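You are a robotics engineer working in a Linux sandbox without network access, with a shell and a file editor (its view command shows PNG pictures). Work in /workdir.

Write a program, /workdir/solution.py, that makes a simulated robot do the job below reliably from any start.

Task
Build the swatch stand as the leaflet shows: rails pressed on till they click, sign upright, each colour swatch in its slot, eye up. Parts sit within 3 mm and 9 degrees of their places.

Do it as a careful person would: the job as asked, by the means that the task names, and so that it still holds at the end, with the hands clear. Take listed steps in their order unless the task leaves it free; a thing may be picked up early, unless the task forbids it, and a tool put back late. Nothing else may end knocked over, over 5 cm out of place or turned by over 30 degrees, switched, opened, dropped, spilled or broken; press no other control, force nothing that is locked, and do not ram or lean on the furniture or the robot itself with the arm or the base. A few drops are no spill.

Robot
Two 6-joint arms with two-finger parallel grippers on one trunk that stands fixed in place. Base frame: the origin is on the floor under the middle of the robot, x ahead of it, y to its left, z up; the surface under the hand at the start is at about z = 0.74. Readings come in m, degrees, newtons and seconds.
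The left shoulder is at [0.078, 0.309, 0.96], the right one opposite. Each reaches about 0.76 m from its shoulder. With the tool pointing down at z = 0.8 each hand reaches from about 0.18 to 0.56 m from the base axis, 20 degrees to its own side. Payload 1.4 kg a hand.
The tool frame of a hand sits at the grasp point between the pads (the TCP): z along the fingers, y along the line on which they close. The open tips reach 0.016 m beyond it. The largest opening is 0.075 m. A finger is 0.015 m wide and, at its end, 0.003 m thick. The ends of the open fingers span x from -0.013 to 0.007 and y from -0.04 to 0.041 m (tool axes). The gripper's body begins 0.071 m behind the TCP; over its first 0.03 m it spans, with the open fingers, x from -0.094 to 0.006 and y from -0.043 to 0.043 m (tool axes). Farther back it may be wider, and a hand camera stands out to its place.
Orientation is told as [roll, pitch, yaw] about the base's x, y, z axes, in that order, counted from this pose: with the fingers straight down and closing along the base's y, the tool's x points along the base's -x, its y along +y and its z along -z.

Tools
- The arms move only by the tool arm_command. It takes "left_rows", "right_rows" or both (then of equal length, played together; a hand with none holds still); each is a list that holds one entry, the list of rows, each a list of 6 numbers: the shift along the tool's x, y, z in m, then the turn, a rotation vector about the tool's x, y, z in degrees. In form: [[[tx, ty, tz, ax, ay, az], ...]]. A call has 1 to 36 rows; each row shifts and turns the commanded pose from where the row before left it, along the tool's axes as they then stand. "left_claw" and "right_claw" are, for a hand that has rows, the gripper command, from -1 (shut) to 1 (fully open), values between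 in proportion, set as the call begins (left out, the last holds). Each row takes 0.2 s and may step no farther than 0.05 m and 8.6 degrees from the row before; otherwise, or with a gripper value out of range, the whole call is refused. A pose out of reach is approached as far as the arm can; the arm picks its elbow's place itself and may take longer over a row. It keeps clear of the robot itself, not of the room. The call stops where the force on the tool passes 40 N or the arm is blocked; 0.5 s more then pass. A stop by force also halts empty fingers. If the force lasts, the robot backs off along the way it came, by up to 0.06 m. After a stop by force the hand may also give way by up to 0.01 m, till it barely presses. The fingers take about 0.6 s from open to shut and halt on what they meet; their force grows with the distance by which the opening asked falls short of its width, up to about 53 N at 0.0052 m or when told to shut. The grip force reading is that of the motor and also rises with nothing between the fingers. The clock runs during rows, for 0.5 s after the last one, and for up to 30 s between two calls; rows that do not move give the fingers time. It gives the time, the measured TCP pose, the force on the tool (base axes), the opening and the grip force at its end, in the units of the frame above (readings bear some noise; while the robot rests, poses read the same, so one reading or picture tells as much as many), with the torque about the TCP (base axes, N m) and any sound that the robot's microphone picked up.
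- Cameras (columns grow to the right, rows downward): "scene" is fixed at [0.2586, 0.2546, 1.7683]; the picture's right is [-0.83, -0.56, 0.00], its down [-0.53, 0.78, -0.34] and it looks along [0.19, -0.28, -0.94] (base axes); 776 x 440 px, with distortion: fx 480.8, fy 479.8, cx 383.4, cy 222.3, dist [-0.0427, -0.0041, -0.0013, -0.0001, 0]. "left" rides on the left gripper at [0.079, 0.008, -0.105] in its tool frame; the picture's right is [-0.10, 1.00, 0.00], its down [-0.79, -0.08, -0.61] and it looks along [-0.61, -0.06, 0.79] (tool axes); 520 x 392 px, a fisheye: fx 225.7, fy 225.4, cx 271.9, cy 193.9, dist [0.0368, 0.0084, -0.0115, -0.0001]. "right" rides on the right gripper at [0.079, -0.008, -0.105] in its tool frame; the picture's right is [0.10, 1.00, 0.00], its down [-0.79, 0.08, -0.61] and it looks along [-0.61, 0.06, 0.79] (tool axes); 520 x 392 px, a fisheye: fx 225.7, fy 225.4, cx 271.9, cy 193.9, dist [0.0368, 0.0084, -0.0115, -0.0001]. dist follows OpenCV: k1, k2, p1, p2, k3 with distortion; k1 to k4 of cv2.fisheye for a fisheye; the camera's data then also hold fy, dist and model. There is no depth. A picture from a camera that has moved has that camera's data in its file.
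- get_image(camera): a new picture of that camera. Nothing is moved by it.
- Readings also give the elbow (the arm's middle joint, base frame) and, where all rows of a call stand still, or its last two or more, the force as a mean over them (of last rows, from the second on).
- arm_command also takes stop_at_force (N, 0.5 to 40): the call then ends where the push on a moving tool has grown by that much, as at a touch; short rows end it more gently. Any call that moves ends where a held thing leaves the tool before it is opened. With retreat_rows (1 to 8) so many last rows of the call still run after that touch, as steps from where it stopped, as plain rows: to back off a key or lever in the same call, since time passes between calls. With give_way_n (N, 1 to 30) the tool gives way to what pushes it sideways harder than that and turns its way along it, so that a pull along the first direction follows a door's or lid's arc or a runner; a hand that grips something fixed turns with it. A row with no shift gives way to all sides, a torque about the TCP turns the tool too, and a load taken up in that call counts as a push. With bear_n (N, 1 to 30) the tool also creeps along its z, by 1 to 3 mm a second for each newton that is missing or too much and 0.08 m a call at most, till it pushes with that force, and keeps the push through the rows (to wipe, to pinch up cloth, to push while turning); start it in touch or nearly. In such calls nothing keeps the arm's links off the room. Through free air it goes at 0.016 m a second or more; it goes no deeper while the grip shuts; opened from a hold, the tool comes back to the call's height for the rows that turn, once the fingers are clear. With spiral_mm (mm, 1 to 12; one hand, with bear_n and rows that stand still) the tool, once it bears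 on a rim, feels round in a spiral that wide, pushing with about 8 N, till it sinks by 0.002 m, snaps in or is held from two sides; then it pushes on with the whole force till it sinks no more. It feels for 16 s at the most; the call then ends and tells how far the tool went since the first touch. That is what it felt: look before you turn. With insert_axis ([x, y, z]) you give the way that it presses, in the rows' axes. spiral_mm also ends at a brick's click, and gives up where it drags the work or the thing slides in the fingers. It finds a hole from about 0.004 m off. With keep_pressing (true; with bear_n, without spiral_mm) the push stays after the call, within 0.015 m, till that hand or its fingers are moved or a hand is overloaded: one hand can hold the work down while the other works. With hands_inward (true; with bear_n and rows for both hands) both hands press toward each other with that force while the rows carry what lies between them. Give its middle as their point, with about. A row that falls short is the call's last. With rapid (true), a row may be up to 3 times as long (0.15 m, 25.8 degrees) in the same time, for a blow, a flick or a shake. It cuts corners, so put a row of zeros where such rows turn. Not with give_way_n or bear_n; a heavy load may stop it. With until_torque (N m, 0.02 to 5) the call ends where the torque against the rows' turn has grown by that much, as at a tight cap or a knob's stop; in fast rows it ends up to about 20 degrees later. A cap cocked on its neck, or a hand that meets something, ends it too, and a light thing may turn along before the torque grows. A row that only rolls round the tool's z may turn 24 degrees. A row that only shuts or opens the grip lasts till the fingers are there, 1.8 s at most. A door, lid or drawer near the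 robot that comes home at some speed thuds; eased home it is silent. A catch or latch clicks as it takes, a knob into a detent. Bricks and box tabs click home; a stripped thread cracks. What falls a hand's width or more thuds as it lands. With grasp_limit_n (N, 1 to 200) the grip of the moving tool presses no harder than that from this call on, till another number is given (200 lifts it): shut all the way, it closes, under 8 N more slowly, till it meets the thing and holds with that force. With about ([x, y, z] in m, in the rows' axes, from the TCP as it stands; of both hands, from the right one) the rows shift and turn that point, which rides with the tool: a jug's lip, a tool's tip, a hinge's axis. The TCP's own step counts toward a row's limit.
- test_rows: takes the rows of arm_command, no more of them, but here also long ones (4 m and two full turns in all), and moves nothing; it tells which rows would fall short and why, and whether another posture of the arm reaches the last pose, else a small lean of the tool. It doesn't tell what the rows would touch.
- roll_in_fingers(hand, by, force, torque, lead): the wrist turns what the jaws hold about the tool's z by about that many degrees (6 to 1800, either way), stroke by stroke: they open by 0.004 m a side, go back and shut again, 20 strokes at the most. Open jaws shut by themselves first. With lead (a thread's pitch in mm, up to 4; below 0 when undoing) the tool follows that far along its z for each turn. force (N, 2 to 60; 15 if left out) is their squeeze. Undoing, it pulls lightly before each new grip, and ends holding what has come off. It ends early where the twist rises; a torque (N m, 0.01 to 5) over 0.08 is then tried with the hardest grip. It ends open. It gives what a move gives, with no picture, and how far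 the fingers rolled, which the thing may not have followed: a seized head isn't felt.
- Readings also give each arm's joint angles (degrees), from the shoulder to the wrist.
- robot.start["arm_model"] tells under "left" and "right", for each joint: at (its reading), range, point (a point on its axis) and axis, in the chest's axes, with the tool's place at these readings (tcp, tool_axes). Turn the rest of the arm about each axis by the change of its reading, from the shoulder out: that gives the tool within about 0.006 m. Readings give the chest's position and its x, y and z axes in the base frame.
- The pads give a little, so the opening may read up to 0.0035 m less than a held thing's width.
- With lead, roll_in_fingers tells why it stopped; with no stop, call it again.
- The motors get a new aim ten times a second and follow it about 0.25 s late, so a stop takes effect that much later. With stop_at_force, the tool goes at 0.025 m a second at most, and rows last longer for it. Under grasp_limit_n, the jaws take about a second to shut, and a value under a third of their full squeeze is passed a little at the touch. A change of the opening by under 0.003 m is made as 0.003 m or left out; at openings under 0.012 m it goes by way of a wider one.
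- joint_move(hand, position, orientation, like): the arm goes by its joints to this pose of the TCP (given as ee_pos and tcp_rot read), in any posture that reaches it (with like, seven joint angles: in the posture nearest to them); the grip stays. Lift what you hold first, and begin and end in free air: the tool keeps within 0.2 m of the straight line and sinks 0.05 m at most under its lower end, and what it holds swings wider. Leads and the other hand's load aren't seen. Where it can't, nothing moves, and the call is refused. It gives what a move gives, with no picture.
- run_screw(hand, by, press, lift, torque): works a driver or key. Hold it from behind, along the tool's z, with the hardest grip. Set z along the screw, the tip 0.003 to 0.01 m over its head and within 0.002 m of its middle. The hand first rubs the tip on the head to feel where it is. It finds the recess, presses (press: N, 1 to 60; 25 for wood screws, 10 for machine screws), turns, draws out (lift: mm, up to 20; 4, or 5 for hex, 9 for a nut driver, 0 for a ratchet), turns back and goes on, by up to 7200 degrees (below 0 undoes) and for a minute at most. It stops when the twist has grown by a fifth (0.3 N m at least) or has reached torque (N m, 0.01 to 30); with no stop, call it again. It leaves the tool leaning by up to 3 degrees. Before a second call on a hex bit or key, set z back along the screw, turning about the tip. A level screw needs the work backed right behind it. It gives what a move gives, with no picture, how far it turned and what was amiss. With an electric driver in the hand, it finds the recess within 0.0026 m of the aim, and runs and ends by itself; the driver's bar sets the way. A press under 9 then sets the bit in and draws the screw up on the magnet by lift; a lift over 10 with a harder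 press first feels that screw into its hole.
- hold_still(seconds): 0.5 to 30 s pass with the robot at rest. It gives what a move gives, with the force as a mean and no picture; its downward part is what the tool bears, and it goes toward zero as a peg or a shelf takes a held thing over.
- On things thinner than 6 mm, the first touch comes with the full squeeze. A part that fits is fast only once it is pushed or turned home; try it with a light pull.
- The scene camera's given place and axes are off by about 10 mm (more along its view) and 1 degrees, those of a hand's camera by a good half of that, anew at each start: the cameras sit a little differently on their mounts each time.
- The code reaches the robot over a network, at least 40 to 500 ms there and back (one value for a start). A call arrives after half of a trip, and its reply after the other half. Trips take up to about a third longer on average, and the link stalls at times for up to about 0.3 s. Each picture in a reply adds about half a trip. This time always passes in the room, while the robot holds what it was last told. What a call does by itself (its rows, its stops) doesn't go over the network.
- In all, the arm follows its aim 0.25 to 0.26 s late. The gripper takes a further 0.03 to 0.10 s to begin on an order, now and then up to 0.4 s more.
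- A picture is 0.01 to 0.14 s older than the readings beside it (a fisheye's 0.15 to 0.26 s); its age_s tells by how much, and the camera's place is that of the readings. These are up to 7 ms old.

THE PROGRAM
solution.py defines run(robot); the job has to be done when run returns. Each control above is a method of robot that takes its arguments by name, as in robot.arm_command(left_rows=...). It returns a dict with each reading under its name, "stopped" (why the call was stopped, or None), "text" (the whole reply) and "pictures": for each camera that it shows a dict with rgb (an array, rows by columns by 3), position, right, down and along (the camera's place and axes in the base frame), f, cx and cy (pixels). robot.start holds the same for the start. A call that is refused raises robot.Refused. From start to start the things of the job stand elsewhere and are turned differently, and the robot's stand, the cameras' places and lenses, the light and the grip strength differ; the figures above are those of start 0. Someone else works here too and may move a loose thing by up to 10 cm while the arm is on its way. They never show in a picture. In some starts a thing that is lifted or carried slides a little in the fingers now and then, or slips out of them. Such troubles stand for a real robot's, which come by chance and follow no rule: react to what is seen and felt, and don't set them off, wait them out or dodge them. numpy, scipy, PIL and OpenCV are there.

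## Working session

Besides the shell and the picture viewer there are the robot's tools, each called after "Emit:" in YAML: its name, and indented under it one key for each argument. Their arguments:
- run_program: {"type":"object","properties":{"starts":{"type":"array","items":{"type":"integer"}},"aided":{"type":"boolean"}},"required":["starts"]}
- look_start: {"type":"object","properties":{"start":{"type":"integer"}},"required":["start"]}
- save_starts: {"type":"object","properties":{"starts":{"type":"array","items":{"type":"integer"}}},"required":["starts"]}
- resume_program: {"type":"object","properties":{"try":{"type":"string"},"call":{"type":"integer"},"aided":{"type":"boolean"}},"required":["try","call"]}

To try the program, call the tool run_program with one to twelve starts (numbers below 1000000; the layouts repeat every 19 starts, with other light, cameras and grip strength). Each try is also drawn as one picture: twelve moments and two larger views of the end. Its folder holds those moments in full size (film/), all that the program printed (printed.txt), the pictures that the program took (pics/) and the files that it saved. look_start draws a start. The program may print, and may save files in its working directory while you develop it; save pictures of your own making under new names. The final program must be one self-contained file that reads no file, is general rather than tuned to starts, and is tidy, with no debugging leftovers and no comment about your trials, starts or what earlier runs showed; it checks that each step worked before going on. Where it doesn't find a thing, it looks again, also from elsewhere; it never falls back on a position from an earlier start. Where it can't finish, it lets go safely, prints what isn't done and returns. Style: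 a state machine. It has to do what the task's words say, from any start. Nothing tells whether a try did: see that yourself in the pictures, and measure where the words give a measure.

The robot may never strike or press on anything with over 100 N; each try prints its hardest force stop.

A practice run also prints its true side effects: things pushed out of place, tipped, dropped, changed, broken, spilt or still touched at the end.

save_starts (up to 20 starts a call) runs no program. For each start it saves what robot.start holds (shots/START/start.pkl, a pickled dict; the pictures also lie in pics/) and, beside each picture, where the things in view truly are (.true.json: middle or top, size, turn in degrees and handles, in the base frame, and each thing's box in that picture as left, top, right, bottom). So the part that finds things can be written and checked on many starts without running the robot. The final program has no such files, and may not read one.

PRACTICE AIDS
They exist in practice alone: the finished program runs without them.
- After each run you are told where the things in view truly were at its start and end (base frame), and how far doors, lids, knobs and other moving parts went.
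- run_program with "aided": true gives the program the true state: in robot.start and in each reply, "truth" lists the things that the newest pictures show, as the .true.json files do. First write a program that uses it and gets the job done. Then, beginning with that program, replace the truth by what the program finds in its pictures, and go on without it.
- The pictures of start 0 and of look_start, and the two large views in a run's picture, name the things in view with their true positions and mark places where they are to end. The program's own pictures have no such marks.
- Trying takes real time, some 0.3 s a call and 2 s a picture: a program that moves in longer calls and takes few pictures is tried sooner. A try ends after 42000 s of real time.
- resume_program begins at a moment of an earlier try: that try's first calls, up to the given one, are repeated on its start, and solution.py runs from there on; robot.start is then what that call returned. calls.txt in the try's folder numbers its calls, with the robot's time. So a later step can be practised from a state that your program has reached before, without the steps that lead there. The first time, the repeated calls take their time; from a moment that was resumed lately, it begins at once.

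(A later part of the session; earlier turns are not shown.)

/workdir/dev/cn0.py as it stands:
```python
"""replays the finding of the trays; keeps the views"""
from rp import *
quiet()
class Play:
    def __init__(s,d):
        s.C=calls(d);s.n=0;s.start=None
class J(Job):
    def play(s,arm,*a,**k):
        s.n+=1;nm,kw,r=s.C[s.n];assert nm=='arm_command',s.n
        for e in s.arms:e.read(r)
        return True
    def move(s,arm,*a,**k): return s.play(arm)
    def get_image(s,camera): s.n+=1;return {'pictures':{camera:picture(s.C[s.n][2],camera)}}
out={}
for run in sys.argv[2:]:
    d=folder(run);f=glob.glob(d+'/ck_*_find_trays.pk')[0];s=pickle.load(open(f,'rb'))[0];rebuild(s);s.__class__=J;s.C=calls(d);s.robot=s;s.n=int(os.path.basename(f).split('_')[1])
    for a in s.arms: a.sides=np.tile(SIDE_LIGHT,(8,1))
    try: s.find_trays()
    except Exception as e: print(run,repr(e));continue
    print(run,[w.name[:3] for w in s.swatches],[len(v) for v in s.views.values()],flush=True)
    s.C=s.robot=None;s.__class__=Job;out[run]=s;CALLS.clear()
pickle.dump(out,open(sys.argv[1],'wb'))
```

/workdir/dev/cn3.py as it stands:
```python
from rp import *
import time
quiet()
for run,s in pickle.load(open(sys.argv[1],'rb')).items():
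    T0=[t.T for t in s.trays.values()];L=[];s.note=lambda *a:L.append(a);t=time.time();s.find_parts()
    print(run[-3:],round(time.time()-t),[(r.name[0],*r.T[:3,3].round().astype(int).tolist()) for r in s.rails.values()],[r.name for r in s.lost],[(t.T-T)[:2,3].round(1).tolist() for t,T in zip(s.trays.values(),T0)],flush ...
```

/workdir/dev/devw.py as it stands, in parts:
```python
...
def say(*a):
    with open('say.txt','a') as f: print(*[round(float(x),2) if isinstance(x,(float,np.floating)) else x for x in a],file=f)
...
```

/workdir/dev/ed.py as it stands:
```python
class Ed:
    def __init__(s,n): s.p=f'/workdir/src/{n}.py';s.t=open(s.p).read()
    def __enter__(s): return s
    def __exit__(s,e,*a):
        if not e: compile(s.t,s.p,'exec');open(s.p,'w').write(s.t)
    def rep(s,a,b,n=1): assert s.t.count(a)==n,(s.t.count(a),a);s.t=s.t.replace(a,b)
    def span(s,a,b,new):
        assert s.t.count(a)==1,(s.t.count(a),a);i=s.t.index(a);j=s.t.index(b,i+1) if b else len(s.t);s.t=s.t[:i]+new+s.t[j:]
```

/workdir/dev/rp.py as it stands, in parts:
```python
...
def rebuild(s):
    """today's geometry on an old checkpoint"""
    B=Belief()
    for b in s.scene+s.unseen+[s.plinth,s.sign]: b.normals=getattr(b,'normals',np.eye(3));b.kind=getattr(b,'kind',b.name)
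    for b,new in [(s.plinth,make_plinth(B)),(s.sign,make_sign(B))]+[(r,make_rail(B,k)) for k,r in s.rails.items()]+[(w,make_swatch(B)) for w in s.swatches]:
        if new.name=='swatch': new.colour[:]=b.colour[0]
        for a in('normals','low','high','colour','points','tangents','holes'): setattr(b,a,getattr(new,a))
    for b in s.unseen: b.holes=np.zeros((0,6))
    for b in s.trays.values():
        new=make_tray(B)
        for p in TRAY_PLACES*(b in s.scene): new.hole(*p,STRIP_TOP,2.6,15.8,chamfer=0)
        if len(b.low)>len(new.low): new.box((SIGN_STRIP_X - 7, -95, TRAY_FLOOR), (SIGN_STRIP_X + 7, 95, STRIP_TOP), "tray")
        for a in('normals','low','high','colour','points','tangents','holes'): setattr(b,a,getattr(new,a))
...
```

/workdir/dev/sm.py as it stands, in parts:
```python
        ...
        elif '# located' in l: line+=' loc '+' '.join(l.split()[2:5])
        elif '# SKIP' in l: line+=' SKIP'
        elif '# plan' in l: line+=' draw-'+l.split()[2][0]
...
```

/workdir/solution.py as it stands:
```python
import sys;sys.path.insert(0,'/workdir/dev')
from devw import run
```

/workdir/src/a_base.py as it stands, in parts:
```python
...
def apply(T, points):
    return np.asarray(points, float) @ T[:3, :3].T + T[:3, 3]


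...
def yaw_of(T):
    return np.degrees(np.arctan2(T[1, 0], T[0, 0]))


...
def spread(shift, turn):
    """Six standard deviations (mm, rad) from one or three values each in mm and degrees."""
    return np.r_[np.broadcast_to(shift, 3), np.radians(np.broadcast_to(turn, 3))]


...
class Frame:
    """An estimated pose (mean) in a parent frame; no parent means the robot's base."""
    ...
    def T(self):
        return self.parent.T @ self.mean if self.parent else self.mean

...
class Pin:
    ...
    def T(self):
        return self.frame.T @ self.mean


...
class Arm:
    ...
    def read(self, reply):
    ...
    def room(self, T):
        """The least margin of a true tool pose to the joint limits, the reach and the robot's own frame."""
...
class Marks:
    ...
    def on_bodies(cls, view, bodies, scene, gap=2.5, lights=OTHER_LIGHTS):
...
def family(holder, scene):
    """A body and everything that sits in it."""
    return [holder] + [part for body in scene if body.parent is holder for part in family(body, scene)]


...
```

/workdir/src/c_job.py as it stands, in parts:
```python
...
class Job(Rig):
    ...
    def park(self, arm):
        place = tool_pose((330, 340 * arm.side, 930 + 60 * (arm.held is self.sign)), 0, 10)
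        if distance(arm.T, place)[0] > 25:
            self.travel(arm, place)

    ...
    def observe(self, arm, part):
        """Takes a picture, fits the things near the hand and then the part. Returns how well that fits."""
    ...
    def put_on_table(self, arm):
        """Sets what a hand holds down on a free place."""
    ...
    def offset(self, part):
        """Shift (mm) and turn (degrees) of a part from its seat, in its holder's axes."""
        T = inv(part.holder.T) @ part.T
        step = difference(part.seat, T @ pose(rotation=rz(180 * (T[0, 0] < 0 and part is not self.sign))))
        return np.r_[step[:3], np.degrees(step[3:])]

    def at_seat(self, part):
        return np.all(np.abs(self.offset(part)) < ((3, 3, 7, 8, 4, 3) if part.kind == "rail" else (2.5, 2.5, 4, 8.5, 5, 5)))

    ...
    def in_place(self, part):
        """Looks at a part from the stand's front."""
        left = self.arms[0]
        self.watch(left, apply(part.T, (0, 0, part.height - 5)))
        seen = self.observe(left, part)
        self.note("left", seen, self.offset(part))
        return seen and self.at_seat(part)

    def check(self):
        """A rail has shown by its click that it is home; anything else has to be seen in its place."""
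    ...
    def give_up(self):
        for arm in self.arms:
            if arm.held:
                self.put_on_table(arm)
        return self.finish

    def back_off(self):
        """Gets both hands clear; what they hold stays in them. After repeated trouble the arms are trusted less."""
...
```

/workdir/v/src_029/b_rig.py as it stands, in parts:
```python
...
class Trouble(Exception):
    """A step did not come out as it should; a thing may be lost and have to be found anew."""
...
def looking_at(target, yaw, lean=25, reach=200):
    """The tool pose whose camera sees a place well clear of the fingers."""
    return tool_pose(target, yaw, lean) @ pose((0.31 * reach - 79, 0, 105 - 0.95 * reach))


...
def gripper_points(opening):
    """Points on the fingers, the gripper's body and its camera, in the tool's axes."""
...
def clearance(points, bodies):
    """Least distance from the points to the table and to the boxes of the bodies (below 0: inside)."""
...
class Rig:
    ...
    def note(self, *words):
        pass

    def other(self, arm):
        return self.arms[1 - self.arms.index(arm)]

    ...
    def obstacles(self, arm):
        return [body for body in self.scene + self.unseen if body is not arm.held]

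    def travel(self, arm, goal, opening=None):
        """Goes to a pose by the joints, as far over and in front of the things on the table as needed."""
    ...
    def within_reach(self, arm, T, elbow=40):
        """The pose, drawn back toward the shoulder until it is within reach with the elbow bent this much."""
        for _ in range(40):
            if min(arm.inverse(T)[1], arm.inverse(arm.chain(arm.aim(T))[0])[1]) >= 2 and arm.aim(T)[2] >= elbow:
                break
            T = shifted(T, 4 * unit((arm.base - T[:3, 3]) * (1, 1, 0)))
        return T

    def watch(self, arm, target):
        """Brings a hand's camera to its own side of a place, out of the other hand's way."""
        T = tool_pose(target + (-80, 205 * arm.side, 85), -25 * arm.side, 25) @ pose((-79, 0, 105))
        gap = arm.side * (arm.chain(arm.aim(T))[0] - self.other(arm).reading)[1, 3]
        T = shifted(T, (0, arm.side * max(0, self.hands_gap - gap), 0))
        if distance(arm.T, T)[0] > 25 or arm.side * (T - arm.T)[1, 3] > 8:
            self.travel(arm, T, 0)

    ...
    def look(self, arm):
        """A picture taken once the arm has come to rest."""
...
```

```bash
cd /workdir; export OMP_NUM_THREADS=1; cat > /tmp/e.py <<'E'
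from ed import Ed
with Ed('a_base') as e:
    e.span('class Pin:','# ---------------------------------------------------------------- arms','')
    e.rep('''Marks.on_bodies(view, bodies, scene), 0.1, close=True)''','''Marks.on_bodies(view, bodies, scene), 0.1, close=view is views[0])''')
with Ed('b_rig') as e:
    e.rep('''PUSHED = spread((1.5, 1.5, 0), (0, 0, 0.6))
''','''PUSHED = spread((1.5, 1.5, 0), (0, 0, 0.6))
STORED = spread(2, 0.5)
''')
    e.rep('''        self.ground = Frame(self.belief)
''','''        self.stations = [Frame(self.belief) for _ in range(6)]
''')
    e.rep('''    def see(self, view, *bodies''','''    def store(self, view, parent=None):
        """Keeps a picture usable after the hand has moved on, by giving its camera a frame of its own."""
        station = self.stations.pop(0)
        station.put(parent, inv(parent.T) @ view.camera.T if parent else view.camera.T, STORED)
        view.camera = station
        self.stations.append(station)
        return view

    def see(self, view, *bodies''')
with Ed('c_job') as e:
    e.rep('''        self.views, self.todo, self.done, self.lost = {}, [], [], []''','''        self.views, self.todo, self.done, self.lost, self.left_out = {}, [], [], [], []''')
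    e.rep('''    def middle(self):''','''    def view_from(self, arm, T):
        """Takes a free hand to a viewpoint if that is within reach and clear. Returns whether it did."""
        if arm.held or arm.room(T) < 2 or clearance(apply(T, gripper_points(75)), self.obstacles(arm)) < 12:
            return False
        self.park(self.other(arm))
        self.travel(arm, T, 75)
        return True

    def middle(self):''')
    e.rep('''        view.camera = Pin(tray, view.camera.T)
        for side''','''        self.store(view, tray)
        for side''')
    e.rep('''                view.camera = Pin(tray, view.camera.T)
                self.views[tray].append(view)
''','''                self.views[tray].append(self.store(view, tray))
''')
    e.span('''        for arm in sorted((arm for arm in self.arms if not arm.held), key=lambda arm: np.linalg.norm(arm.base - place)):''','''        return views
''','''        for arm in sorted(self.arms, key=lambda arm: np.linalg.norm(arm.base - place)):
            bearing = np.degrees(np.arctan2(*(place - arm.base)[1::-1])) + 7 * self.troubles - 15
            for turn in (0, 60, -60):
                if len(views) < 3 and self.view_from(arm, self.within_reach(arm, looking_at(place, bearing + turn, 20, 290))):
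                    view = self.look(arm)
                    for holder in (body for body in (*self.trays.values(), self.plinth) if body in known):
                        self.see(view, *family(holder, known))
                    views.append(self.store(view))
''')
    e.span('''        middle, things = apply(part.T, part.height / 2 * UP), self.scene + self.unseen''','''                self.observe(arm, part)
                self.turn_over''','''        middle = apply(part.T, part.height / 2 * UP)
        for turn, reach, side, arm in product((0, 25, -25, 50, -50), (190, 230), (90, -90), self.arms):
            if self.view_from(arm, looking_at(middle, yaw_of(part.T) + side + turn, 25, reach)):
''')
    e.span('''    def in_place(self, part):''','''    def check(self):''','''    def in_place(self, part):
        """Looks at a part from the stand's front, and from elsewhere as long as it is not seen in its place."""
        def seen_by(arm):
            part.put(part.holder, part.seat, LET_GO)
            seen = self.observe(arm, part)
            self.note("left", seen, self.offset(part))
            return seen and self.at_seat(part)

        left, right = self.arms
        top = apply(part.holder.T @ part.seat, (part.height - 5) * UP)
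        self.watch(left, top)
        return seen_by(left) or any(self.view_from(arm, looking_at(top, yaw, 25, 190)) and seen_by(arm)
                                    for arm, yaw in ((left, -85), (left, -50), (right, 70), (left, -115)))

''')
    e.rep('''            part.put(part.holder, part.seat, LET_GO)
            if not self.in_place(part):''','''            if not self.in_place(part):''')
    e.rep('''                part.put(part.holder, part.seat, LET_GO)
                return self.check''','''                return self.check''')
    e.rep('''            else:
                raise Trouble(f"the {thing.name} is not to be seen")
''','''            else:
                if thing.kind in ("swatch", "sign"):
                    return self.give_up
                raise Trouble(f"the {thing.name} is not to be seen")
''')
    e.span('''    def give_up(self):''','''    def back_off(self):''','''    def give_up(self):
        """Lets go safely, and goes on with the other parts unless they depend on this one."""
        for arm in self.arms:
            if arm.held:
                self.put_on_table(arm)
        if not self.todo or self.todo[0].kind == "rail":
            return self.finish
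        self.left_out.append(self.todo.pop(0))
        self.lost = [thing for thing in self.lost if thing not in self.left_out]
        self.troubles = 0
        return self.search

''')
    e.rep('''        if self.todo or not self.done:
            print("Not done:", ", ".join(part.name for part in self.todo) or "everything")''','''        if self.left_out or self.todo or not self.done:
            print("Not done:", ", ".join(part.name for part in self.left_out + self.todo) or "everything")''')
E
PYTHONPATH=dev python3 /tmp/e.py
python3 - <<'E'
t=open('/workdir/dev/rp.py').read()
t=t.replace("""    for b in s.unseen: b.holes""","""    if not hasattr(s,'stations'): s.stations=[Frame(s.belief) for _ in range(6)];s.left_out=[]
    for b in s.unseen: b.holes""",1)
open('/workdir/dev/rp.py','w').write(t)
E
(python3 dev/cn0.py v/cnA.pk 031_start{234..245}; python3 dev/cn3.py v/cnA.pk) > /tmp/A.txt 2>&1 & (python3 dev/cn0.py v/cnB.pk 029_start{220..231} $(cd runs; ls -d *_start201 | tail -1); python3 dev/cn3.py v/cnB.pk) >/tmp/B.txt 2>&1; wait; grep -v "'gre', 'blu', 'pur', 'yel', 'tea', 'ora', 'red', 'bro', 'gre', 'bla', 'whi', 'pin'\] \[3, 3" /tmp/A.txt /tmp/B.txt -h
```

```text
234 40 [('l', 576, 350, 744), ('m', 557, -262, 744), ('h', 636, 348, 744)] [] [[-0.1, 0.0], [-0.2, -0.0]]
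235 35 [('l', 601, 332, 744), ('m', 606, -250, 744), ('h', 661, 335, 744)] [] [[-0.3, -0.2], [-0.1, 0.1]]
236 39 [('l', 597, 340, 744), ('m', 560, -232, 755), ('h', 657, 337, 744)] [] [[-0.3, -0.4], [-0.2, -0.0]]
237 36 [('l', 605, 238, 744), ('m', 593, -357, 744), ('h', 672, 250, 744)] [] [[-0.2, 0.2], [-0.1, 0.2]]
238 38 [('l', 558, 345, 744), ('m', 545, -259, 744), ('h', 618, 345, 744)] [] [[-0.0, -0.1], [-0.2, -0.0]]
239 43 [('l', 551, 360, 744), ('m', 502, -268, 755), ('h', 603, 357, 744)] [] [[-0.3, 0.1], [-0.4, 0.0]]
240 37 [('l', 602, 268, 744), ('m', 591, -351, 755), ('h', 662, 269, 744)] [] [[-0.1, 0.0], [-0.4, 0.1]]
241 34 [('l', 558, 404, 744), ('m', 566, -208, 744), ('h', 618, 404, 744)] [] [[-0.1, -0.0], [-0.3, 0.0]]
242 38 [('l', 570, 255, 744), ('m', 551, -357, 744), ('h', 630, 255, 744)] [] [[-0.1, -0.1], [0.0, 0.1]]
243 45 [('l', 542, 307, 744), ('m', 551, -305, 744), ('h', 602, 307, 744)] [] [[-0.7, -0.1], [-0.0, 0.2]]
244 39 [('l', 628, 355, 744), ('m', 616, -242, 744), ('h', 688, 358, 744)] [] [[0.1, 0.0], [-0.0, 0.0]]
245 49 [('l', 554, 304, 743), ('m', 538, -300, 755), ('h', 614, 303, 743)] [] [[-0.1, -0.4], [-0.0, 0.1]]
220 42 [('l', 552, 359, 744), ('m', 503, -268, 755), ('h', 604, 356, 744)] [] [[-0.1, -0.0], [-0.2, 0.0]]
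221 39 [('l', 599, 271, 744), ('m', 592, -348, 755), ('h', 659, 272, 744)] [] [[-0.5, -0.3], [-0.2, -0.0]]
222 37 [('l', 558, 401, 744), ('m', 566, -203, 744), ('h', 618, 400, 744)] [] [[-0.2, -0.1], [-0.3, 0.0]]
223 37 [('l', 571, 253, 744), ('m', 550, -357, 744), ('h', 631, 252, 744)] [] [[-0.0, -0.1], [-0.1, 0.0]]
224 36 [('l', 548, 302, 744), ('m', 552, -306, 744), ('h', 608, 302, 744)] [] [[-0.3, -0.1], [-0.1, -0.1]]
225 35 [('l', 629, 356, 744), ('m', 615, -235, 744), ('h', 688, 360, 744)] [] [[0.0, -0.0], [-0.1, 0.0]]
226 37 [('l', 547, 301, 744), ('m', 507, -304, 755), ('h', 607, 300, 744)] [] [[-0.7, 0.4], [-0.2, -0.1]]
227 37 [('l', 587, 282, 744), ('m', 552, -335, 755), ('h', 646, 281, 744)] [] [[0.0, -0.1], [-0.3, -0.1]]
228 40 [('l', 567, 302, 744), ('m', 556, -307, 744), ('h', 627, 299, 744)] [] [[-0.1, -0.1], [-0.1, 0.1]]
229 35 [('l', 562, 344, 744), ('m', 544, -248, 744), ('h', 629, 320, 755)] [] [[-0.3, 0.0], [-0.1, 0.2]]
230 36 [('l', 561, 357, 744), ('m', 545, -244, 744), ('h', 621, 358, 744)] [] [[-0.3, -0.2], [-0.0, -0.1]]
231 38 [('l', 514, 371, 744), ('m', 546, -262, 744), ('h', 616, 349, 744)] [] [[-0.1, 0.1], [-0.2, 0.1]]
201 49 [('l', 551, 359, 744), ('m', 536, -271, 755), ('h', 603, 355, 744)] [] [[-0.4, -0.3], [-0.2, 0.0]]
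```

```bash
cd /workdir; cat > dev/drop.py <<'E'
"""practice of the recovery: lets parts go once each, at a random moment of their carry"""
from devw import *
import devw
KINDS=('rail',);STOP='swatch';ONLY=None
class Drop(Dev):
    def step(s,state):
        s.state=state.__name__
        if s.todo and s.todo[0].kind==STOP and s.state=='next_part': s.todo=[];return s.finish
        if ONLY and s.state=='next_part':
            while s.todo and s.todo[0].kind!='rail' and not any(s.todo[0].name.startswith(o) for o in ONLY): s.todo.pop(0)
        return super().step(state)
    def play(s,arm,commands,opening=None,rest=3,**o):
        if not hasattr(s,'rng'): s.rng=np.random.default_rng(int(os.getcwd().split('start')[-1]));s.fuse={}
        part=arm.held
        if part and part.kind in KINDS and opening is None and s.state in('pick','hand_over','carry') and not s.other(arm).held:
            left=s.fuse.setdefault(part.name,int(s.rng.integers(3,42)))
            s.fuse[part.name]-=len(commands)
            if 0<left<=len(commands):
                super().play(arm,commands[:left],rest=0);say('  # DROP',part.name,s.state,part.T[:3,3])
                super().play(arm,commands[left:left+2],arm.grip_width+4,rest=1);super().play(arm,[],0,rest=3)
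                return super().play(arm,[],rest=1)
        return super().play(arm,commands,opening,rest,**o)
    def locate(s,thing,place,views):
        rb,rp,c=s.robot,s.reply,s.__class__;s.robot=None;s.reply={};s.__class__=Job
        for v in views: v.levels={0:v.levels[0]}
        pickle.dump((s,thing,place,views,getattr(s,'truth',None)),open(f'loc_{N[0]:04d}.pk','wb'));s.robot,s.reply,s.__class__=rb,rp,c
        return super().locate(thing,place,views)
def run(robot): devw.run(robot,Drop)
E
printf "import sys;sys.path.insert(0,'/workdir/dev')\nfrom drop import run\n" > solution.py; sed -i "s/        elif '# SKIP' in l: line+=' SKIP'/        elif '# DROP' in l: line+=' DROP '+' '.join(l.split()[4:])/" dev/sm.py; sed -n '/^def main\|__main__/,$p' dev/fake.py | head -20
```

```text
if __name__=='__main__':
    d=f'/workdir/runs/fake_start{sys.argv[1]}';shutil.rmtree(d,ignore_errors=True);os.makedirs(d);os.chdir(d)
    f=Fake(int(sys.argv[1]),int(sys.argv[2]) if len(sys.argv)>2 else 3000);runpy.run_path('/workdir/solution.py')['run'](f);print('calls',f.n)
```

Emit:
run_program:
  starts: [300,301,302,303,304,305,306,307]
  aided: true

```text
start 300: the program ran to its end; ended at 983 s after 286 calls; force stops 0; side effects: none; picture: runs/032_start300/film.png
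truly, at the start (base frame, m): swatch stand plinth middle [0.496, 0.007, 0.753], turned 39.0 degrees; colour swatch middle [0.435, -0.375, 0.769], turned -90.0 degrees; colour swatch middle [0.495, 0.375, 0.769], turned -90.0 degrees; colour swatch middle [0.495, 0.235, 0.769], turned -90.0 degrees; colour swatch middle [0.495, -0.235, 0.769], turned -90.0 degrees; colour swatch middle [0.435, -0.235, 0.769], turned -90.0 degrees; colour swatch middle [0.495, 0.305, 0.769], turned -90.0 degrees; colour swatch middle [0.435, 0.305, 0.769], turned -90.0 degrees; colour swatch middle [0.435, 0.375, 0.769], turned -90.0 degrees; colour swatch middle [0.495, -0.305, 0.769], turned -90.0 degrees; colour swatch middle [0.435, 0.235, 0.769], turned -90.0 degrees; colour swatch middle [0.435, -0.305, 0.769], turned -90.0 degrees; colour swatch middle [0.495, -0.375, 0.769], turned -90.0 degrees; header sign middle [0.62, -0.305, 0.808], turned -90.0 degrees; low rail middle [0.555, 0.305, 0.752], turned -90.0 degrees; middle rail middle [0.555, -0.305, 0.76], turned -90.0 degrees
truly, at the end (base frame, m): swatch stand plinth middle [0.355, 0.007, 0.753], turned 178.0 degrees; colour swatch middle [0.435, -0.375, 0.769], turned -90.0 degrees; colour swatch middle [0.495, 0.375, 0.769], turned -90.0 degrees; colour swatch middle [0.495, 0.235, 0.769], turned -90.0 degrees; colour swatch middle [0.495, -0.235, 0.769], turned -90.0 degrees; colour swatch middle [0.435, -0.235, 0.769], turned -90.0 degrees; colour swatch middle [0.495, 0.305, 0.769], turned -90.0 degrees; colour swatch middle [0.435, 0.305, 0.769], turned -90.0 degrees; colour swatch middle [0.435, 0.375, 0.769], turned -90.0 degrees; colour swatch middle [0.495, -0.305, 0.769], turned -90.0 degrees; colour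 swatch middle [0.435, 0.235, 0.769], turned -90.0 degrees; colour swatch middle [0.435, -0.305, 0.769], turned -90.0 degrees; colour swatch middle [0.495, -0.375, 0.769], turned -90.0 degrees; header sign middle [0.623, -0.305, 0.808], turned -90.0 degrees; low rail middle [0.357, 0.069, 0.761], turned -2.0 degrees; middle rail middle [0.355, 0.021, 0.769], turned -2.0 degrees

start 301: the program ran to its end; ended at 712 s after 231 calls; force stops 0; side effects: none; picture: runs/032_start301/film.png
truly, at the start (base frame, m): swatch stand plinth middle [0.562, 0.046, 0.753], turned -132.0 degrees; colour swatch middle [0.485, -0.325, 0.769], turned -90.0 degrees; colour swatch middle [0.551, 0.419, 0.769], turned -87.0 degrees; colour swatch middle [0.558, 0.279, 0.769], turned -87.0 degrees; colour swatch middle [0.545, -0.185, 0.769], turned -90.0 degrees; colour swatch middle [0.485, -0.185, 0.769], turned -90.0 degrees; colour swatch middle [0.555, 0.349, 0.769], turned -87.0 degrees; colour swatch middle [0.495, 0.346, 0.769], turned -87.0 degrees; colour swatch middle [0.491, 0.416, 0.769], turned -87.0 degrees; colour swatch middle [0.545, -0.255, 0.769], turned -90.0 degrees; colour swatch middle [0.498, 0.276, 0.769], turned -87.0 degrees; colour swatch middle [0.485, -0.255, 0.769], turned -90.0 degrees; colour swatch middle [0.545, -0.325, 0.769], turned -90.0 degrees; header sign middle [0.67, -0.255, 0.808], turned -90.0 degrees; low rail middle [0.615, 0.352, 0.752], turned -87.0 degrees; middle rail middle [0.605, -0.255, 0.76], turned -90.0 degrees
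truly, at the end (base frame, m): swatch stand plinth middle [0.35, 0.008, 0.753], turned -178.0 degrees; colour swatch middle [0.485, -0.325, 0.769], turned -90.0 degrees; colour swatch middle [0.551, 0.419, 0.769], turned -87.0 degrees; colour swatch middle [0.558, 0.279, 0.769], turned -88.0 degrees; colour swatch middle [0.545, -0.185, 0.769], turned -90.0 degrees; colour swatch middle [0.485, -0.185, 0.769], turned -90.0 degrees; colour swatch middle [0.553, 0.349, 0.769], turned -87.0 degrees; colour swatch middle [0.494, 0.346, 0.769], turned -87.0 degrees; colour swatch middle [0.491, 0.416, 0.769], turned -87.0 degrees; colour swatch middle [0.545, -0.255, 0.769], turned -90.0 degrees; colour swatch middle [0.498, 0.276, 0.769], turned -87.0 degrees; colour swatch middle [0.485, -0.255, 0.769], turned -90.0 degrees; colour swatch middle [0.545, -0.325, 0.769], turned -90.0 degrees; header sign middle [0.67, -0.255, 0.808], turned -90.0 degrees; low rail middle [0.348, 0.07, 0.761], turned -178.0 degrees; middle rail middle [0.349, 0.022, 0.769], turned 2.0 degrees

start 302: the program ran to its end; ended at 685 s after 251 calls; force stops 0; side effects: none; picture: runs/032_start302/film.png
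truly, at the start (base frame, m): swatch stand plinth middle [0.454, 0.006, 0.753], turned -80.0 degrees; colour swatch middle [0.435, -0.375, 0.769], turned -90.0 degrees; colour swatch middle [0.504, 0.366, 0.769], turned -91.0 degrees; colour swatch middle [0.501, 0.226, 0.769], turned -91.0 degrees; colour swatch middle [0.495, -0.235, 0.769], turned -90.0 degrees; colour swatch middle [0.435, -0.235, 0.769], turned -90.0 degrees; colour swatch middle [0.502, 0.296, 0.769], turned -91.0 degrees; colour swatch middle [0.442, 0.297, 0.769], turned -91.0 degrees; colour swatch middle [0.444, 0.367, 0.769], turned -91.0 degrees; colour swatch middle [0.495, -0.305, 0.769], turned -90.0 degrees; colour swatch middle [0.441, 0.227, 0.769], turned -91.0 degrees; colour swatch middle [0.435, -0.305, 0.769], turned -90.0 degrees; colour swatch middle [0.495, -0.375, 0.769], turned -90.0 degrees; header sign middle [0.62, -0.305, 0.808], turned -90.0 degrees; low rail middle [0.562, 0.295, 0.752], turned -91.0 degrees; middle rail middle [0.524, -0.301, 0.755], turned 92.0 degrees
truly, at the end (base frame, m): swatch stand plinth middle [0.367, 0.0, 0.753], turned -178.0 degrees; colour swatch middle [0.435, -0.375, 0.769], turned -90.0 degrees; colour swatch middle [0.503, 0.366, 0.769], turned -91.0 degrees; colour swatch middle [0.501, 0.226, 0.769], turned -91.0 degrees; colour swatch middle [0.495, -0.235, 0.769], turned -89.0 degrees; colour swatch middle [0.435, -0.235, 0.769], turned -90.0 degrees; colour swatch middle [0.502, 0.296, 0.769], turned -91.0 degrees; colour swatch middle [0.442, 0.297, 0.769], turned -91.0 degrees; colour swatch middle [0.444, 0.367, 0.769], turned -91.0 degrees; colour swatch middle [0.495, -0.305, 0.769], turned -90.0 degrees; colour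 swatch middle [0.441, 0.227, 0.769], turned -91.0 degrees; colour swatch middle [0.435, -0.305, 0.769], turned -90.0 degrees; colour swatch middle [0.495, -0.375, 0.769], turned -90.0 degrees; header sign middle [0.62, -0.305, 0.808], turned -90.0 degrees; low rail middle [0.365, 0.062, 0.761], turned -178.0 degrees; middle rail middle [0.367, 0.014, 0.769], turned -178.0 degrees

start 303: the program ran to its end; ended at 715 s after 173 calls; force stops 0; side effects: none; picture: runs/032_start303/film.png
truly, at the start (base frame, m): swatch stand plinth middle [0.496, -0.018, 0.753], turned -104.0 degrees; colour swatch middle [0.435, -0.375, 0.769], turned -90.0 degrees; colour swatch middle [0.502, 0.354, 0.769], turned -91.0 degrees; colour swatch middle [0.5, 0.214, 0.769], turned -91.0 degrees; colour swatch middle [0.495, -0.235, 0.769], turned -90.0 degrees; colour swatch middle [0.435, -0.235, 0.769], turned -90.0 degrees; colour swatch middle [0.501, 0.284, 0.769], turned -91.0 degrees; colour swatch middle [0.441, 0.285, 0.769], turned -91.0 degrees; colour swatch middle [0.442, 0.355, 0.769], turned -91.0 degrees; colour swatch middle [0.495, -0.305, 0.769], turned -90.0 degrees; colour swatch middle [0.44, 0.215, 0.769], turned -91.0 degrees; colour swatch middle [0.435, -0.305, 0.769], turned -90.0 degrees; colour swatch middle [0.495, -0.375, 0.769], turned -90.0 degrees; header sign middle [0.62, -0.305, 0.808], turned -90.0 degrees; low rail middle [0.561, 0.283, 0.752], turned -91.0 degrees; middle rail middle [0.546, -0.331, 0.755], turned -88.0 degrees
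truly, at the end (base frame, m): swatch stand plinth middle [0.349, -0.004, 0.753], turned -178.0 degrees; colour swatch middle [0.435, -0.375, 0.769], turned -90.0 degrees; colour swatch middle [0.472, 0.36, 0.769], turned -90.0 degrees; colour swatch middle [0.471, 0.22, 0.769], turned -91.0 degrees; colour swatch middle [0.495, -0.235, 0.769], turned -90.0 degrees; colour swatch middle [0.435, -0.235, 0.769], turned -90.0 degrees; colour swatch middle [0.472, 0.289, 0.769], turned -90.0 degrees; colour swatch middle [0.412, 0.29, 0.769], turned -90.0 degrees; colour swatch middle [0.412, 0.36, 0.769], turned -90.0 degrees; colour swatch middle [0.495, -0.305, 0.769], turned -90.0 degrees; colour swatch middle [0.411, 0.22, 0.769], turned -90.0 degrees; colour swatch middle [0.435, -0.305, 0.769], turned -90.0 degrees; colour swatch middle [0.495, -0.375, 0.769], turned -90.0 degrees; header sign middle [0.62, -0.305, 0.808], turned -90.0 degrees; low rail middle [0.495, 0.29, 0.752], turned -91.0 degrees; middle rail middle [0.546, -0.331, 0.755], turned -88.0 degrees
Not done: low rail, middle rail, high rail, white swatch, grey swatch, brown swatch, black swatch, green swatch, teal swatch, blue swatch, purple swatch, red swatch, orange swatch, yellow swatch, pink swatch, sign

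start 304: the program ran to its end; ended at 530 s after 193 calls; force stops 0; side effects: none; picture: runs/032_start304/film.png
truly, at the start (base frame, m): swatch stand plinth middle [0.468, 0.013, 0.753], turned -165.0 degrees; colour swatch middle [0.435, -0.375, 0.769], turned -90.0 degrees; colour swatch middle [0.504, 0.371, 0.769], turned -93.0 degrees; colour swatch middle [0.496, 0.232, 0.769], turned -93.0 degrees; colour swatch middle [0.495, -0.235, 0.769], turned -90.0 degrees; colour swatch middle [0.435, -0.235, 0.769], turned -90.0 degrees; colour swatch middle [0.5, 0.302, 0.769], turned -93.0 degrees; colour swatch middle [0.44, 0.305, 0.769], turned -93.0 degrees; colour swatch middle [0.444, 0.375, 0.769], turned -93.0 degrees; colour swatch middle [0.495, -0.305, 0.769], turned -90.0 degrees; colour swatch middle [0.437, 0.235, 0.769], turned -93.0 degrees; colour swatch middle [0.435, -0.305, 0.769], turned -90.0 degrees; colour swatch middle [0.495, -0.375, 0.769], turned -90.0 degrees; header sign middle [0.62, -0.305, 0.808], turned -90.0 degrees; low rail middle [0.56, 0.298, 0.752], turned -93.0 degrees; middle rail middle [0.555, -0.305, 0.76], turned -90.0 degrees
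truly, at the end (base frame, m): swatch stand plinth middle [0.356, -0.004, 0.753], turned -180.0 degrees; colour swatch middle [0.435, -0.375, 0.769], turned -90.0 degrees; colour swatch middle [0.504, 0.371, 0.769], turned -93.0 degrees; colour swatch middle [0.497, 0.232, 0.769], turned -93.0 degrees; colour swatch middle [0.495, -0.235, 0.769], turned -90.0 degrees; colour swatch middle [0.435, -0.235, 0.769], turned -90.0 degrees; colour swatch middle [0.5, 0.302, 0.769], turned -93.0 degrees; colour swatch middle [0.44, 0.305, 0.769], turned -93.0 degrees; colour swatch middle [0.444, 0.375, 0.769], turned -93.0 degrees; colour swatch middle [0.495, -0.305, 0.769], turned -90.0 degrees; colour swatch middle [0.437, 0.235, 0.769], turned -93.0 degrees; colour swatch middle [0.435, -0.305, 0.769], turned -90.0 degrees; colour swatch middle [0.495, -0.375, 0.769], turned -90.0 degrees; header sign middle [0.623, -0.305, 0.808], turned -90.0 degrees; low rail middle [0.356, 0.058, 0.761], turned -180.0 degrees; middle rail middle [0.356, 0.01, 0.769], turned 0.0 degrees

start 305: the program ran to its end; ended at 1819 s after 392 calls; force stops 0; side effects: none; picture: runs/032_start305/film.png
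truly, at the start (base frame, m): swatch stand plinth middle [0.467, 0.039, 0.753], turned -179.0 degrees; colour swatch middle [0.435, -0.321, 0.769], turned -91.0 degrees; colour swatch middle [0.506, 0.422, 0.769], turned -93.0 degrees; colour swatch middle [0.499, 0.282, 0.769], turned -93.0 degrees; colour swatch middle [0.498, -0.182, 0.769], turned -91.0 degrees; colour swatch middle [0.438, -0.181, 0.769], turned -91.0 degrees; colour swatch middle [0.503, 0.352, 0.769], turned -93.0 degrees; colour swatch middle [0.443, 0.355, 0.769], turned -93.0 degrees; colour swatch middle [0.446, 0.425, 0.769], turned -93.0 degrees; colour swatch middle [0.496, -0.252, 0.769], turned -91.0 degrees; colour swatch middle [0.439, 0.285, 0.769], turned -93.0 degrees; colour swatch middle [0.436, -0.251, 0.769], turned -91.0 degrees; colour swatch middle [0.495, -0.322, 0.769], turned -91.0 degrees; header sign middle [0.621, -0.255, 0.808], turned -91.0 degrees; low rail middle [0.563, 0.349, 0.752], turned -93.0 degrees; middle rail middle [0.556, -0.253, 0.76], turned -91.0 degrees
truly, at the end (base frame, m): swatch stand plinth middle [0.259, 0.295, 0.753], turned 90.0 degrees; colour swatch middle [0.435, -0.321, 0.769], turned -91.0 degrees; colour swatch middle [0.506, 0.422, 0.769], turned -93.0 degrees; colour swatch middle [0.499, 0.282, 0.769], turned -93.0 degrees; colour swatch middle [0.498, -0.182, 0.769], turned -91.0 degrees; colour swatch middle [0.438, -0.181, 0.769], turned -91.0 degrees; colour swatch middle [0.503, 0.352, 0.769], turned -93.0 degrees; colour swatch middle [0.443, 0.355, 0.769], turned -93.0 degrees; colour swatch middle [0.446, 0.425, 0.769], turned -93.0 degrees; colour swatch middle [0.496, -0.252, 0.769], turned -91.0 degrees;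 colour swatch middle [0.439, 0.285, 0.769], turned -93.0 degrees; colour swatch middle [0.436, -0.251, 0.769], turned -91.0 degrees; colour swatch middle [0.495, -0.322, 0.769], turned -91.0 degrees; header sign middle [0.621, -0.255, 0.808], turned -91.0 degrees; low rail middle [0.321, 0.295, 0.761], turned 90.0 degrees; middle rail middle [0.553, -0.253, 0.76], turned -91.0 degrees
Not done: middle rail, high rail, white swatch, grey swatch, brown swatch, black swatch, green swatch, teal swatch, blue swatch, purple swatch, red swatch, orange swatch, yellow swatch, pink swatch, sign

start 306: the program ran to its end; ended at 469 s after 180 calls; force stops 0; side effects: none; picture: runs/032_start306/film.png
truly, at the start (base frame, m): swatch stand plinth middle [0.478, 0.052, 0.753], turned -177.0 degrees; colour swatch middle [0.435, -0.325, 0.769], turned -90.0 degrees; colour swatch middle [0.495, 0.425, 0.769], turned -90.0 degrees; colour swatch middle [0.495, 0.285, 0.769], turned -90.0 degrees; colour swatch middle [0.495, -0.185, 0.769], turned -90.0 degrees; colour swatch middle [0.435, -0.185, 0.769], turned -90.0 degrees; colour swatch middle [0.495, 0.355, 0.769], turned -90.0 degrees; colour swatch middle [0.435, 0.355, 0.769], turned -90.0 degrees; colour swatch middle [0.435, 0.425, 0.769], turned -90.0 degrees; colour swatch middle [0.495, -0.255, 0.769], turned -90.0 degrees; colour swatch middle [0.435, 0.285, 0.769], turned -90.0 degrees; colour swatch middle [0.435, -0.255, 0.769], turned -90.0 degrees; colour swatch middle [0.495, -0.325, 0.769], turned -90.0 degrees; header sign middle [0.62, -0.255, 0.808], turned -90.0 degrees; low rail middle [0.555, 0.355, 0.752], turned -90.0 degrees; middle rail middle [0.555, -0.255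, 0.76], turned -90.0 degrees
truly, at the end (base frame, m): swatch stand plinth middle [0.365, 0.015, 0.753], turned -175.0 degrees; colour swatch middle [0.435, -0.325, 0.769], turned -90.0 degrees; colour swatch middle [0.495, 0.425, 0.769], turned -90.0 degrees; colour swatch middle [0.495, 0.285, 0.769], turned -90.0 degrees; colour swatch middle [0.495, -0.185, 0.769], turned -90.0 degrees; colour swatch middle [0.435, -0.185, 0.769], turned -90.0 degrees; colour swatch middle [0.495, 0.355, 0.769], turned -90.0 degrees; colour swatch middle [0.435, 0.355, 0.769], turned -90.0 degrees; colour swatch middle [0.435, 0.425, 0.769], turned -90.0 degrees; colour swatch middle [0.495, -0.255, 0.769], turned -90.0 degrees; colour swatch middle [0.435, 0.285, 0.769], turned -90.0 degrees; colour swatch middle [0.435, -0.255, 0.769], turned -90.0 degrees; colour swatch middle [0.495, -0.325, 0.769], turned -90.0 degrees; header sign middle [0.62, -0.255, 0.808], turned -90.0 degrees; low rail middle [0.36, 0.077, 0.761], turned -175.0 degrees; middle rail middle [0.364, 0.029, 0.769], turned -175.0 degrees

start 307: the program ran to its end; ended at 1140 s after 376 calls; force stops 0; side effects: none; picture: runs/032_start307/film.png
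truly, at the start (base frame, m): swatch stand plinth middle [0.523, 0.069, 0.753], turned 37.0 degrees; colour swatch middle [0.435, -0.325, 0.769], turned -90.0 degrees; colour swatch middle [0.495, 0.425, 0.769], turned -90.0 degrees; colour swatch middle [0.495, 0.285, 0.769], turned -90.0 degrees; colour swatch middle [0.495, -0.185, 0.769], turned -90.0 degrees; colour swatch middle [0.435, -0.185, 0.769], turned -90.0 degrees; colour swatch middle [0.495, 0.355, 0.769], turned -90.0 degrees; colour swatch middle [0.435, 0.355, 0.769], turned -90.0 degrees; colour swatch middle [0.435, 0.425, 0.769], turned -90.0 degrees; colour swatch middle [0.495, -0.255, 0.769], turned -90.0 degrees; colour swatch middle [0.435, 0.285, 0.769], turned -90.0 degrees; colour swatch middle [0.435, -0.255, 0.769], turned -90.0 degrees; colour swatch middle [0.495, -0.325, 0.769], turned -90.0 degrees; header sign middle [0.62, -0.255, 0.808], turned -90.0 degrees; low rail middle [0.513, 0.376, 0.752], turned 90.0 degrees; middle rail middle [0.555, -0.255, 0.76], turned -90.0 degrees
truly, at the end (base frame, m): swatch stand plinth middle [0.354, 0.013, 0.753], turned -179.0 degrees; colour swatch middle [0.433, -0.325, 0.769], turned -90.0 degrees; colour swatch middle [0.494, 0.425, 0.769], turned -90.0 degrees; colour swatch middle [0.493, 0.286, 0.769], turned -91.0 degrees; colour swatch middle [0.494, -0.185, 0.769], turned -90.0 degrees; colour swatch middle [0.434, -0.185, 0.769], turned -90.0 degrees; colour swatch middle [0.493, 0.355, 0.769], turned -90.0 degrees; colour swatch middle [0.433, 0.355, 0.769], turned -90.0 degrees; colour swatch middle [0.434, 0.425, 0.769], turned -90.0 degrees; colour swatch middle [0.494, -0.255, 0.769], turned -90.0 degrees; colour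 swatch middle [0.433, 0.285, 0.769], turned -90.0 degrees; colour swatch middle [0.433, -0.255, 0.769], turned -90.0 degrees; colour swatch middle [0.493, -0.325, 0.769], turned -90.0 degrees; header sign middle [0.616, -0.255, 0.808], turned -90.0 degrees; low rail middle [0.353, 0.075, 0.761], turned 1.0 degrees; middle rail middle [0.353, 0.027, 0.769], turned -179.0 degrees
```

```bash
cd /workdir; python3 dev/sm.py 032 | cut -c1-1000; grep -h "DROP\|# located" runs/032_start30[35]/say.txt | cut -c1-130 | head -30
```

```text
** 032_start300
 draw-p ; 44 lowR l DROP pick [545.2 306.2 749. ] !44 pick: the low rail slipped out of the fingers! loc low rail 0.86. ; 90 middR r DROP carry [ 534.5 -236.6 805.9] !103 carry: the middle rail slipped out of the fingers! loc middle rail 0.57 ; 119 middR r !119 pick: the middle rail is not between the fingers! loc middle rail 0.58 ; 142 middR r !142 pick: the middle rail is not between the fingers! loc middle rail 0.62 ; 165 middR r !165 pick: the middle rail has moved! ; 174 middR r !174 pick: the middle rail is not between the fingers! loc middle rail 0.6 ; 197 middR r !197 pick: the middle rail is not where it was! loc middle rail 0.66 ; 211 middR r !211 pick: the middle rail is not where it was! loc middle rail 0.61 ; 224 middR r !224 pick: the middle rail is not where it was! loc middle rail 0.88. ; 258 highR l in2.4 <snap>
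end 286 t 982.5 cpu 206.21 plinth [349.7   9.3 740.5] 178.4 ... .4 <snap>
end 286 t 982.5 cpu 206.21 plinth [349.7   9.3 740.5] 178.47
** 032_start301
 draw-p draw-p ; 57 lowR l DROP pick [612.5 346. 788.3] !57 pick: the low rail slipped out of the fingers! loc low rail 0.86. ; 109 middR r DROP carry [ 590.3 -259.8 810.1] !122 carry: the middle rail slipped out of the fingers! loc middle rail 0.85 ; 138 middR r !138 pick: the middle rail slipped out of the fingers! loc middle rail 0.85. ; 202 highR l in2.1 <snap>
end 231 t 711.9 cpu 111.82 plinth [364.2   9.  739.6] -178.38
** 032_start302
 draw-p draw-p ; 56 lowR l DROP carry [357.7 62.4 809.6] !66 carry: the low rail slipped out of the fingers! loc low rail 0.85 ; 84 lowR l <snap> ; 102 middR r DROP pick [ 500.3 -298.5 806.9] !102 pick: the middle rail slipped out of the fingers! loc middle rail 0.84 ; 127 middR r !127 pick: the middle rail has moved!. ; 179 highR l DROP pick [591.9 296.6 797. ] !179 pick: the high rail slipped out of the fingers! loc high rail 0.85 ; 207 highR l in1.7 <snap>
end 251 t 685.4 cpu 119.19 plinth [362.7   1.6 740.4] -177.77
** 032_start303
 !24 find_plinth: the plinth has moved! draw-p ; 45 lowR l !45 pick: the low rail has moved! ; 56 lowR l !56 pick: the low rail has moved! ; 60 lowR l DROP carry [537. 255.3 806.3] !72 carry: the low rail slipped out of the fingers! loc low rail 0.87 ; 85 lowR l !99 pick: there is no way to take the low rail! loc low rail 0.87 !108 pick: there is no way to take the low rail! loc low rail 0.83 ; 116 lowR l !130 pick: there is no way to take the low rail! loc low rail 0.88 ; 139 lowR l !152 pick: there is no way to take the low rail! loc low rail 0.83 ; 161 lowR l !161 pick: the low rail is not between the fingers!
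end 173 t 715.1 cpu 357.12 plinth [353.8 -22.3 740.2] 178.89
** 032_start304
 draw-p ; 43 lowR l DROP carry [367.4 56.8 814.6] !55 carry: the low rail slipped out of the fingers! loc low rail 0.9. ; 93 middR r !105 carry: the middle rail slipped out of the fingers! loc middle rail 0.8. ; 161 highR l DROP pick [626.9 289.1 747.2] in2.6 <snap>
end 193 t 529.5 cpu 91.4 plinth [360.8  -6.9 740.3] 179.41
** 032_start305
 draw-p ; 43 lowR l DROP carry [548.6 337. 804.5] !54 carry: the low rail slipped out of the fingers! loc low rail 0.8. ; 92 middR r !92 pick: the middle rail slipped out of the fingers!~~~~ loc middle rail 0.78 ; 141 middR l ; 154 middR l DROP pick [342.8 80.1 772.1] !154 pick: the middle rail slipped out of the fingers! loc middle rail 0.57 !176 read_part: the middle rail is not where it was! loc middle rail 0.72 ; 187 middR l !187 pick: the middle rail is not between the fingers! loc middle rail 0.69 ; 206 middR l !216 carry: the plinth is not where it was!~~~~~~ loc plinth 0 [354.2 !222 search: the plinth is not to be seen!~~~~~~ loc plinth 0 [354. !264 search: the plinth is not to be seen!~~~~~~ loc plinth 0 [353.8 !306 search: the plinth is not to be seen!~~~~~~ loc plinth 0 [353.6 !348 search: the plinth is not to be seen!
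end 392 t 1818.7 cpu 697.1 plinth [353.6   5.9 740.8] -177 ... be seen!
end 392 t 1818.7 cpu 697.1 plinth [353.6   5.9 740.8] -177.12
** 032_start306
 draw-p ; 42 lowR l DROP carry [358.8 68.3 814. ] !51 carry: the low rail slipped out of the fingers! loc low rail 0.83. ; 95 middR r DROP pick [ 544. -269. 745.7] in2.4 <snap> ; 127 highR l DROP pick [624.8 339.8 750.4] !127 pick: the high rail slipped out of the fingers! loc high rail 0.81 ; 152 highR l in2.2 <snap>
end 180 t 468.9 cpu 84.52 plinth [365.1   8.1 740. ] -176.26
** 032_start307
 draw-p draw-p ; 59 lowR l ; 72 lowR l DROP carry [349.1 65.5 781.5] !83 carry: the low rail slipped out of the fingers! loc low rail 0.84. ; 148 middR r DROP pick [ 542.3 -267. 799.4] !148 pick: the middle rail slipped out of the fingers! loc middle rail 0.55 ; 176 middR r !176 pick: the middle rail is not between the fingers! loc middle rail 0.55 ; 200 middR r !200 pick: the middle rail is not between the fingers! loc middle rail 0.6 ; 225 middR r !225 pick: the middle rail is not between the fingers! loc middle rail 0.63 ; 249 middR r !249 pick: the middle rail is not where it was! loc middle rail 0.62 ; 268 middR r !268 pick: the middle rail is not where it was! loc middle rail 0.58 ; 287 middR r !287 pick: the middle rail is not where it was! loc middle rail 0.85 ; 302 middR r in9.2 f2.6 <snap> ; 332 highR l DROP carry [349.9 -27.2 788.5] !344 carry: the high rail slipped out of the ... l <snap>
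end 376 t 1139.7 cpu 258.8 plinth [349.7   6.5 740.7] -179.79
  # DROP low rail carry [537.  255.3 806.3]
  # located low rail 0.87 [551.4 255.4 743.7] 85.71 [-0.1  0.   1. ]
  # located low rail 0.87 [549.2 253.  743. ] 85.89 [-0.1  0.   1. ]
  # located low rail 0.83 [548.7 253.4 743.3] 85.91 [-0.1  0.   1. ]
  # located low rail 0.88 [550.9 254.1 745.6] 86.7 [-0.  0.  1.]
  # located low rail 0.83 [550.9 254.4 745.3] 86.29 [-0.  0.  1.]
  # DROP low rail carry [548.6 337.  804.5]
  # located low rail 0.8 [548.3 332.9 744.7] 87.3 [-0.  0.  1.]
  # located middle rail 0.0 [ 545.1 -264.8  805.8] -92.15 [0. 0. 1.]
  # located middle rail 0.0 [ 545.1 -264.8  805.8] -92.15 [0. 0. 1.]
  # located middle rail 0.0 [ 545.1 -264.8  805.8] -92.15 [0. 0. 1.]
  # located middle rail 0.0 [ 545.1 -264.8  805.8] -92.15 [0. 0. 1.]
  # located middle rail 0.78 [353.6  59.2 733.3] -177.59 [0.  0.1 1. ]
  # DROP middle rail pick [342.8  80.1 772.1]
  # located middle rail 0.57 [336.3  99.9 757.1] 2.82 [ 0.  -1.   0.1]
  # located middle rail 0.72 [335.8  81.7 738.9] 2.66 [0. 0. 1.]
  # located middle rail 0.69 [336.6  74.5 738.8] 2.64 [0. 0. 1.]
  # located plinth 0.0 [354.6   4.1 740.5] -177.15 [0. 0. 1.]
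  # located plinth 0.0 [354.5   4.  740.5] -177.15 [0. 0. 1.]
  # located plinth 0.0 [354.6   4.2 740.5] -177.14 [0. 0. 1.]
  # located plinth 0.0 [354.5   4.5 740.5] -177.13 [0. 0. 1.]
  # located plinth 0.0 [354.3   4.6 740.5] -177.14 [0. 0. 1.]
  # located plinth 0.0 [354.2   4.7 740.6] -177.15 [0. 0. 1.]
  # located plinth 0 [354.2   4.7 740.6] -177.15 [0. 0. 1.]
  # located plinth 0.0 [354.2   4.8 740.6] -177.14 [0. 0. 1.]
  # located plinth 0.0 [354.2   4.8 740.6] -177.14 [0. 0. 1.]
  # located plinth 0.0 [354.2   4.9 740.6] -177.13 [0. 0. 1.]
  # located plinth 0.0 [354.1   5.1 740.6] -177.13 [0. 0. 1.]
  # located plinth 0.0 [354.1   5.2 740.7] -177.12 [0. 0. 1.]
  # located plinth 0.0 [354.    5.2 740.7] -177.13 [0. 0. 1.]
```

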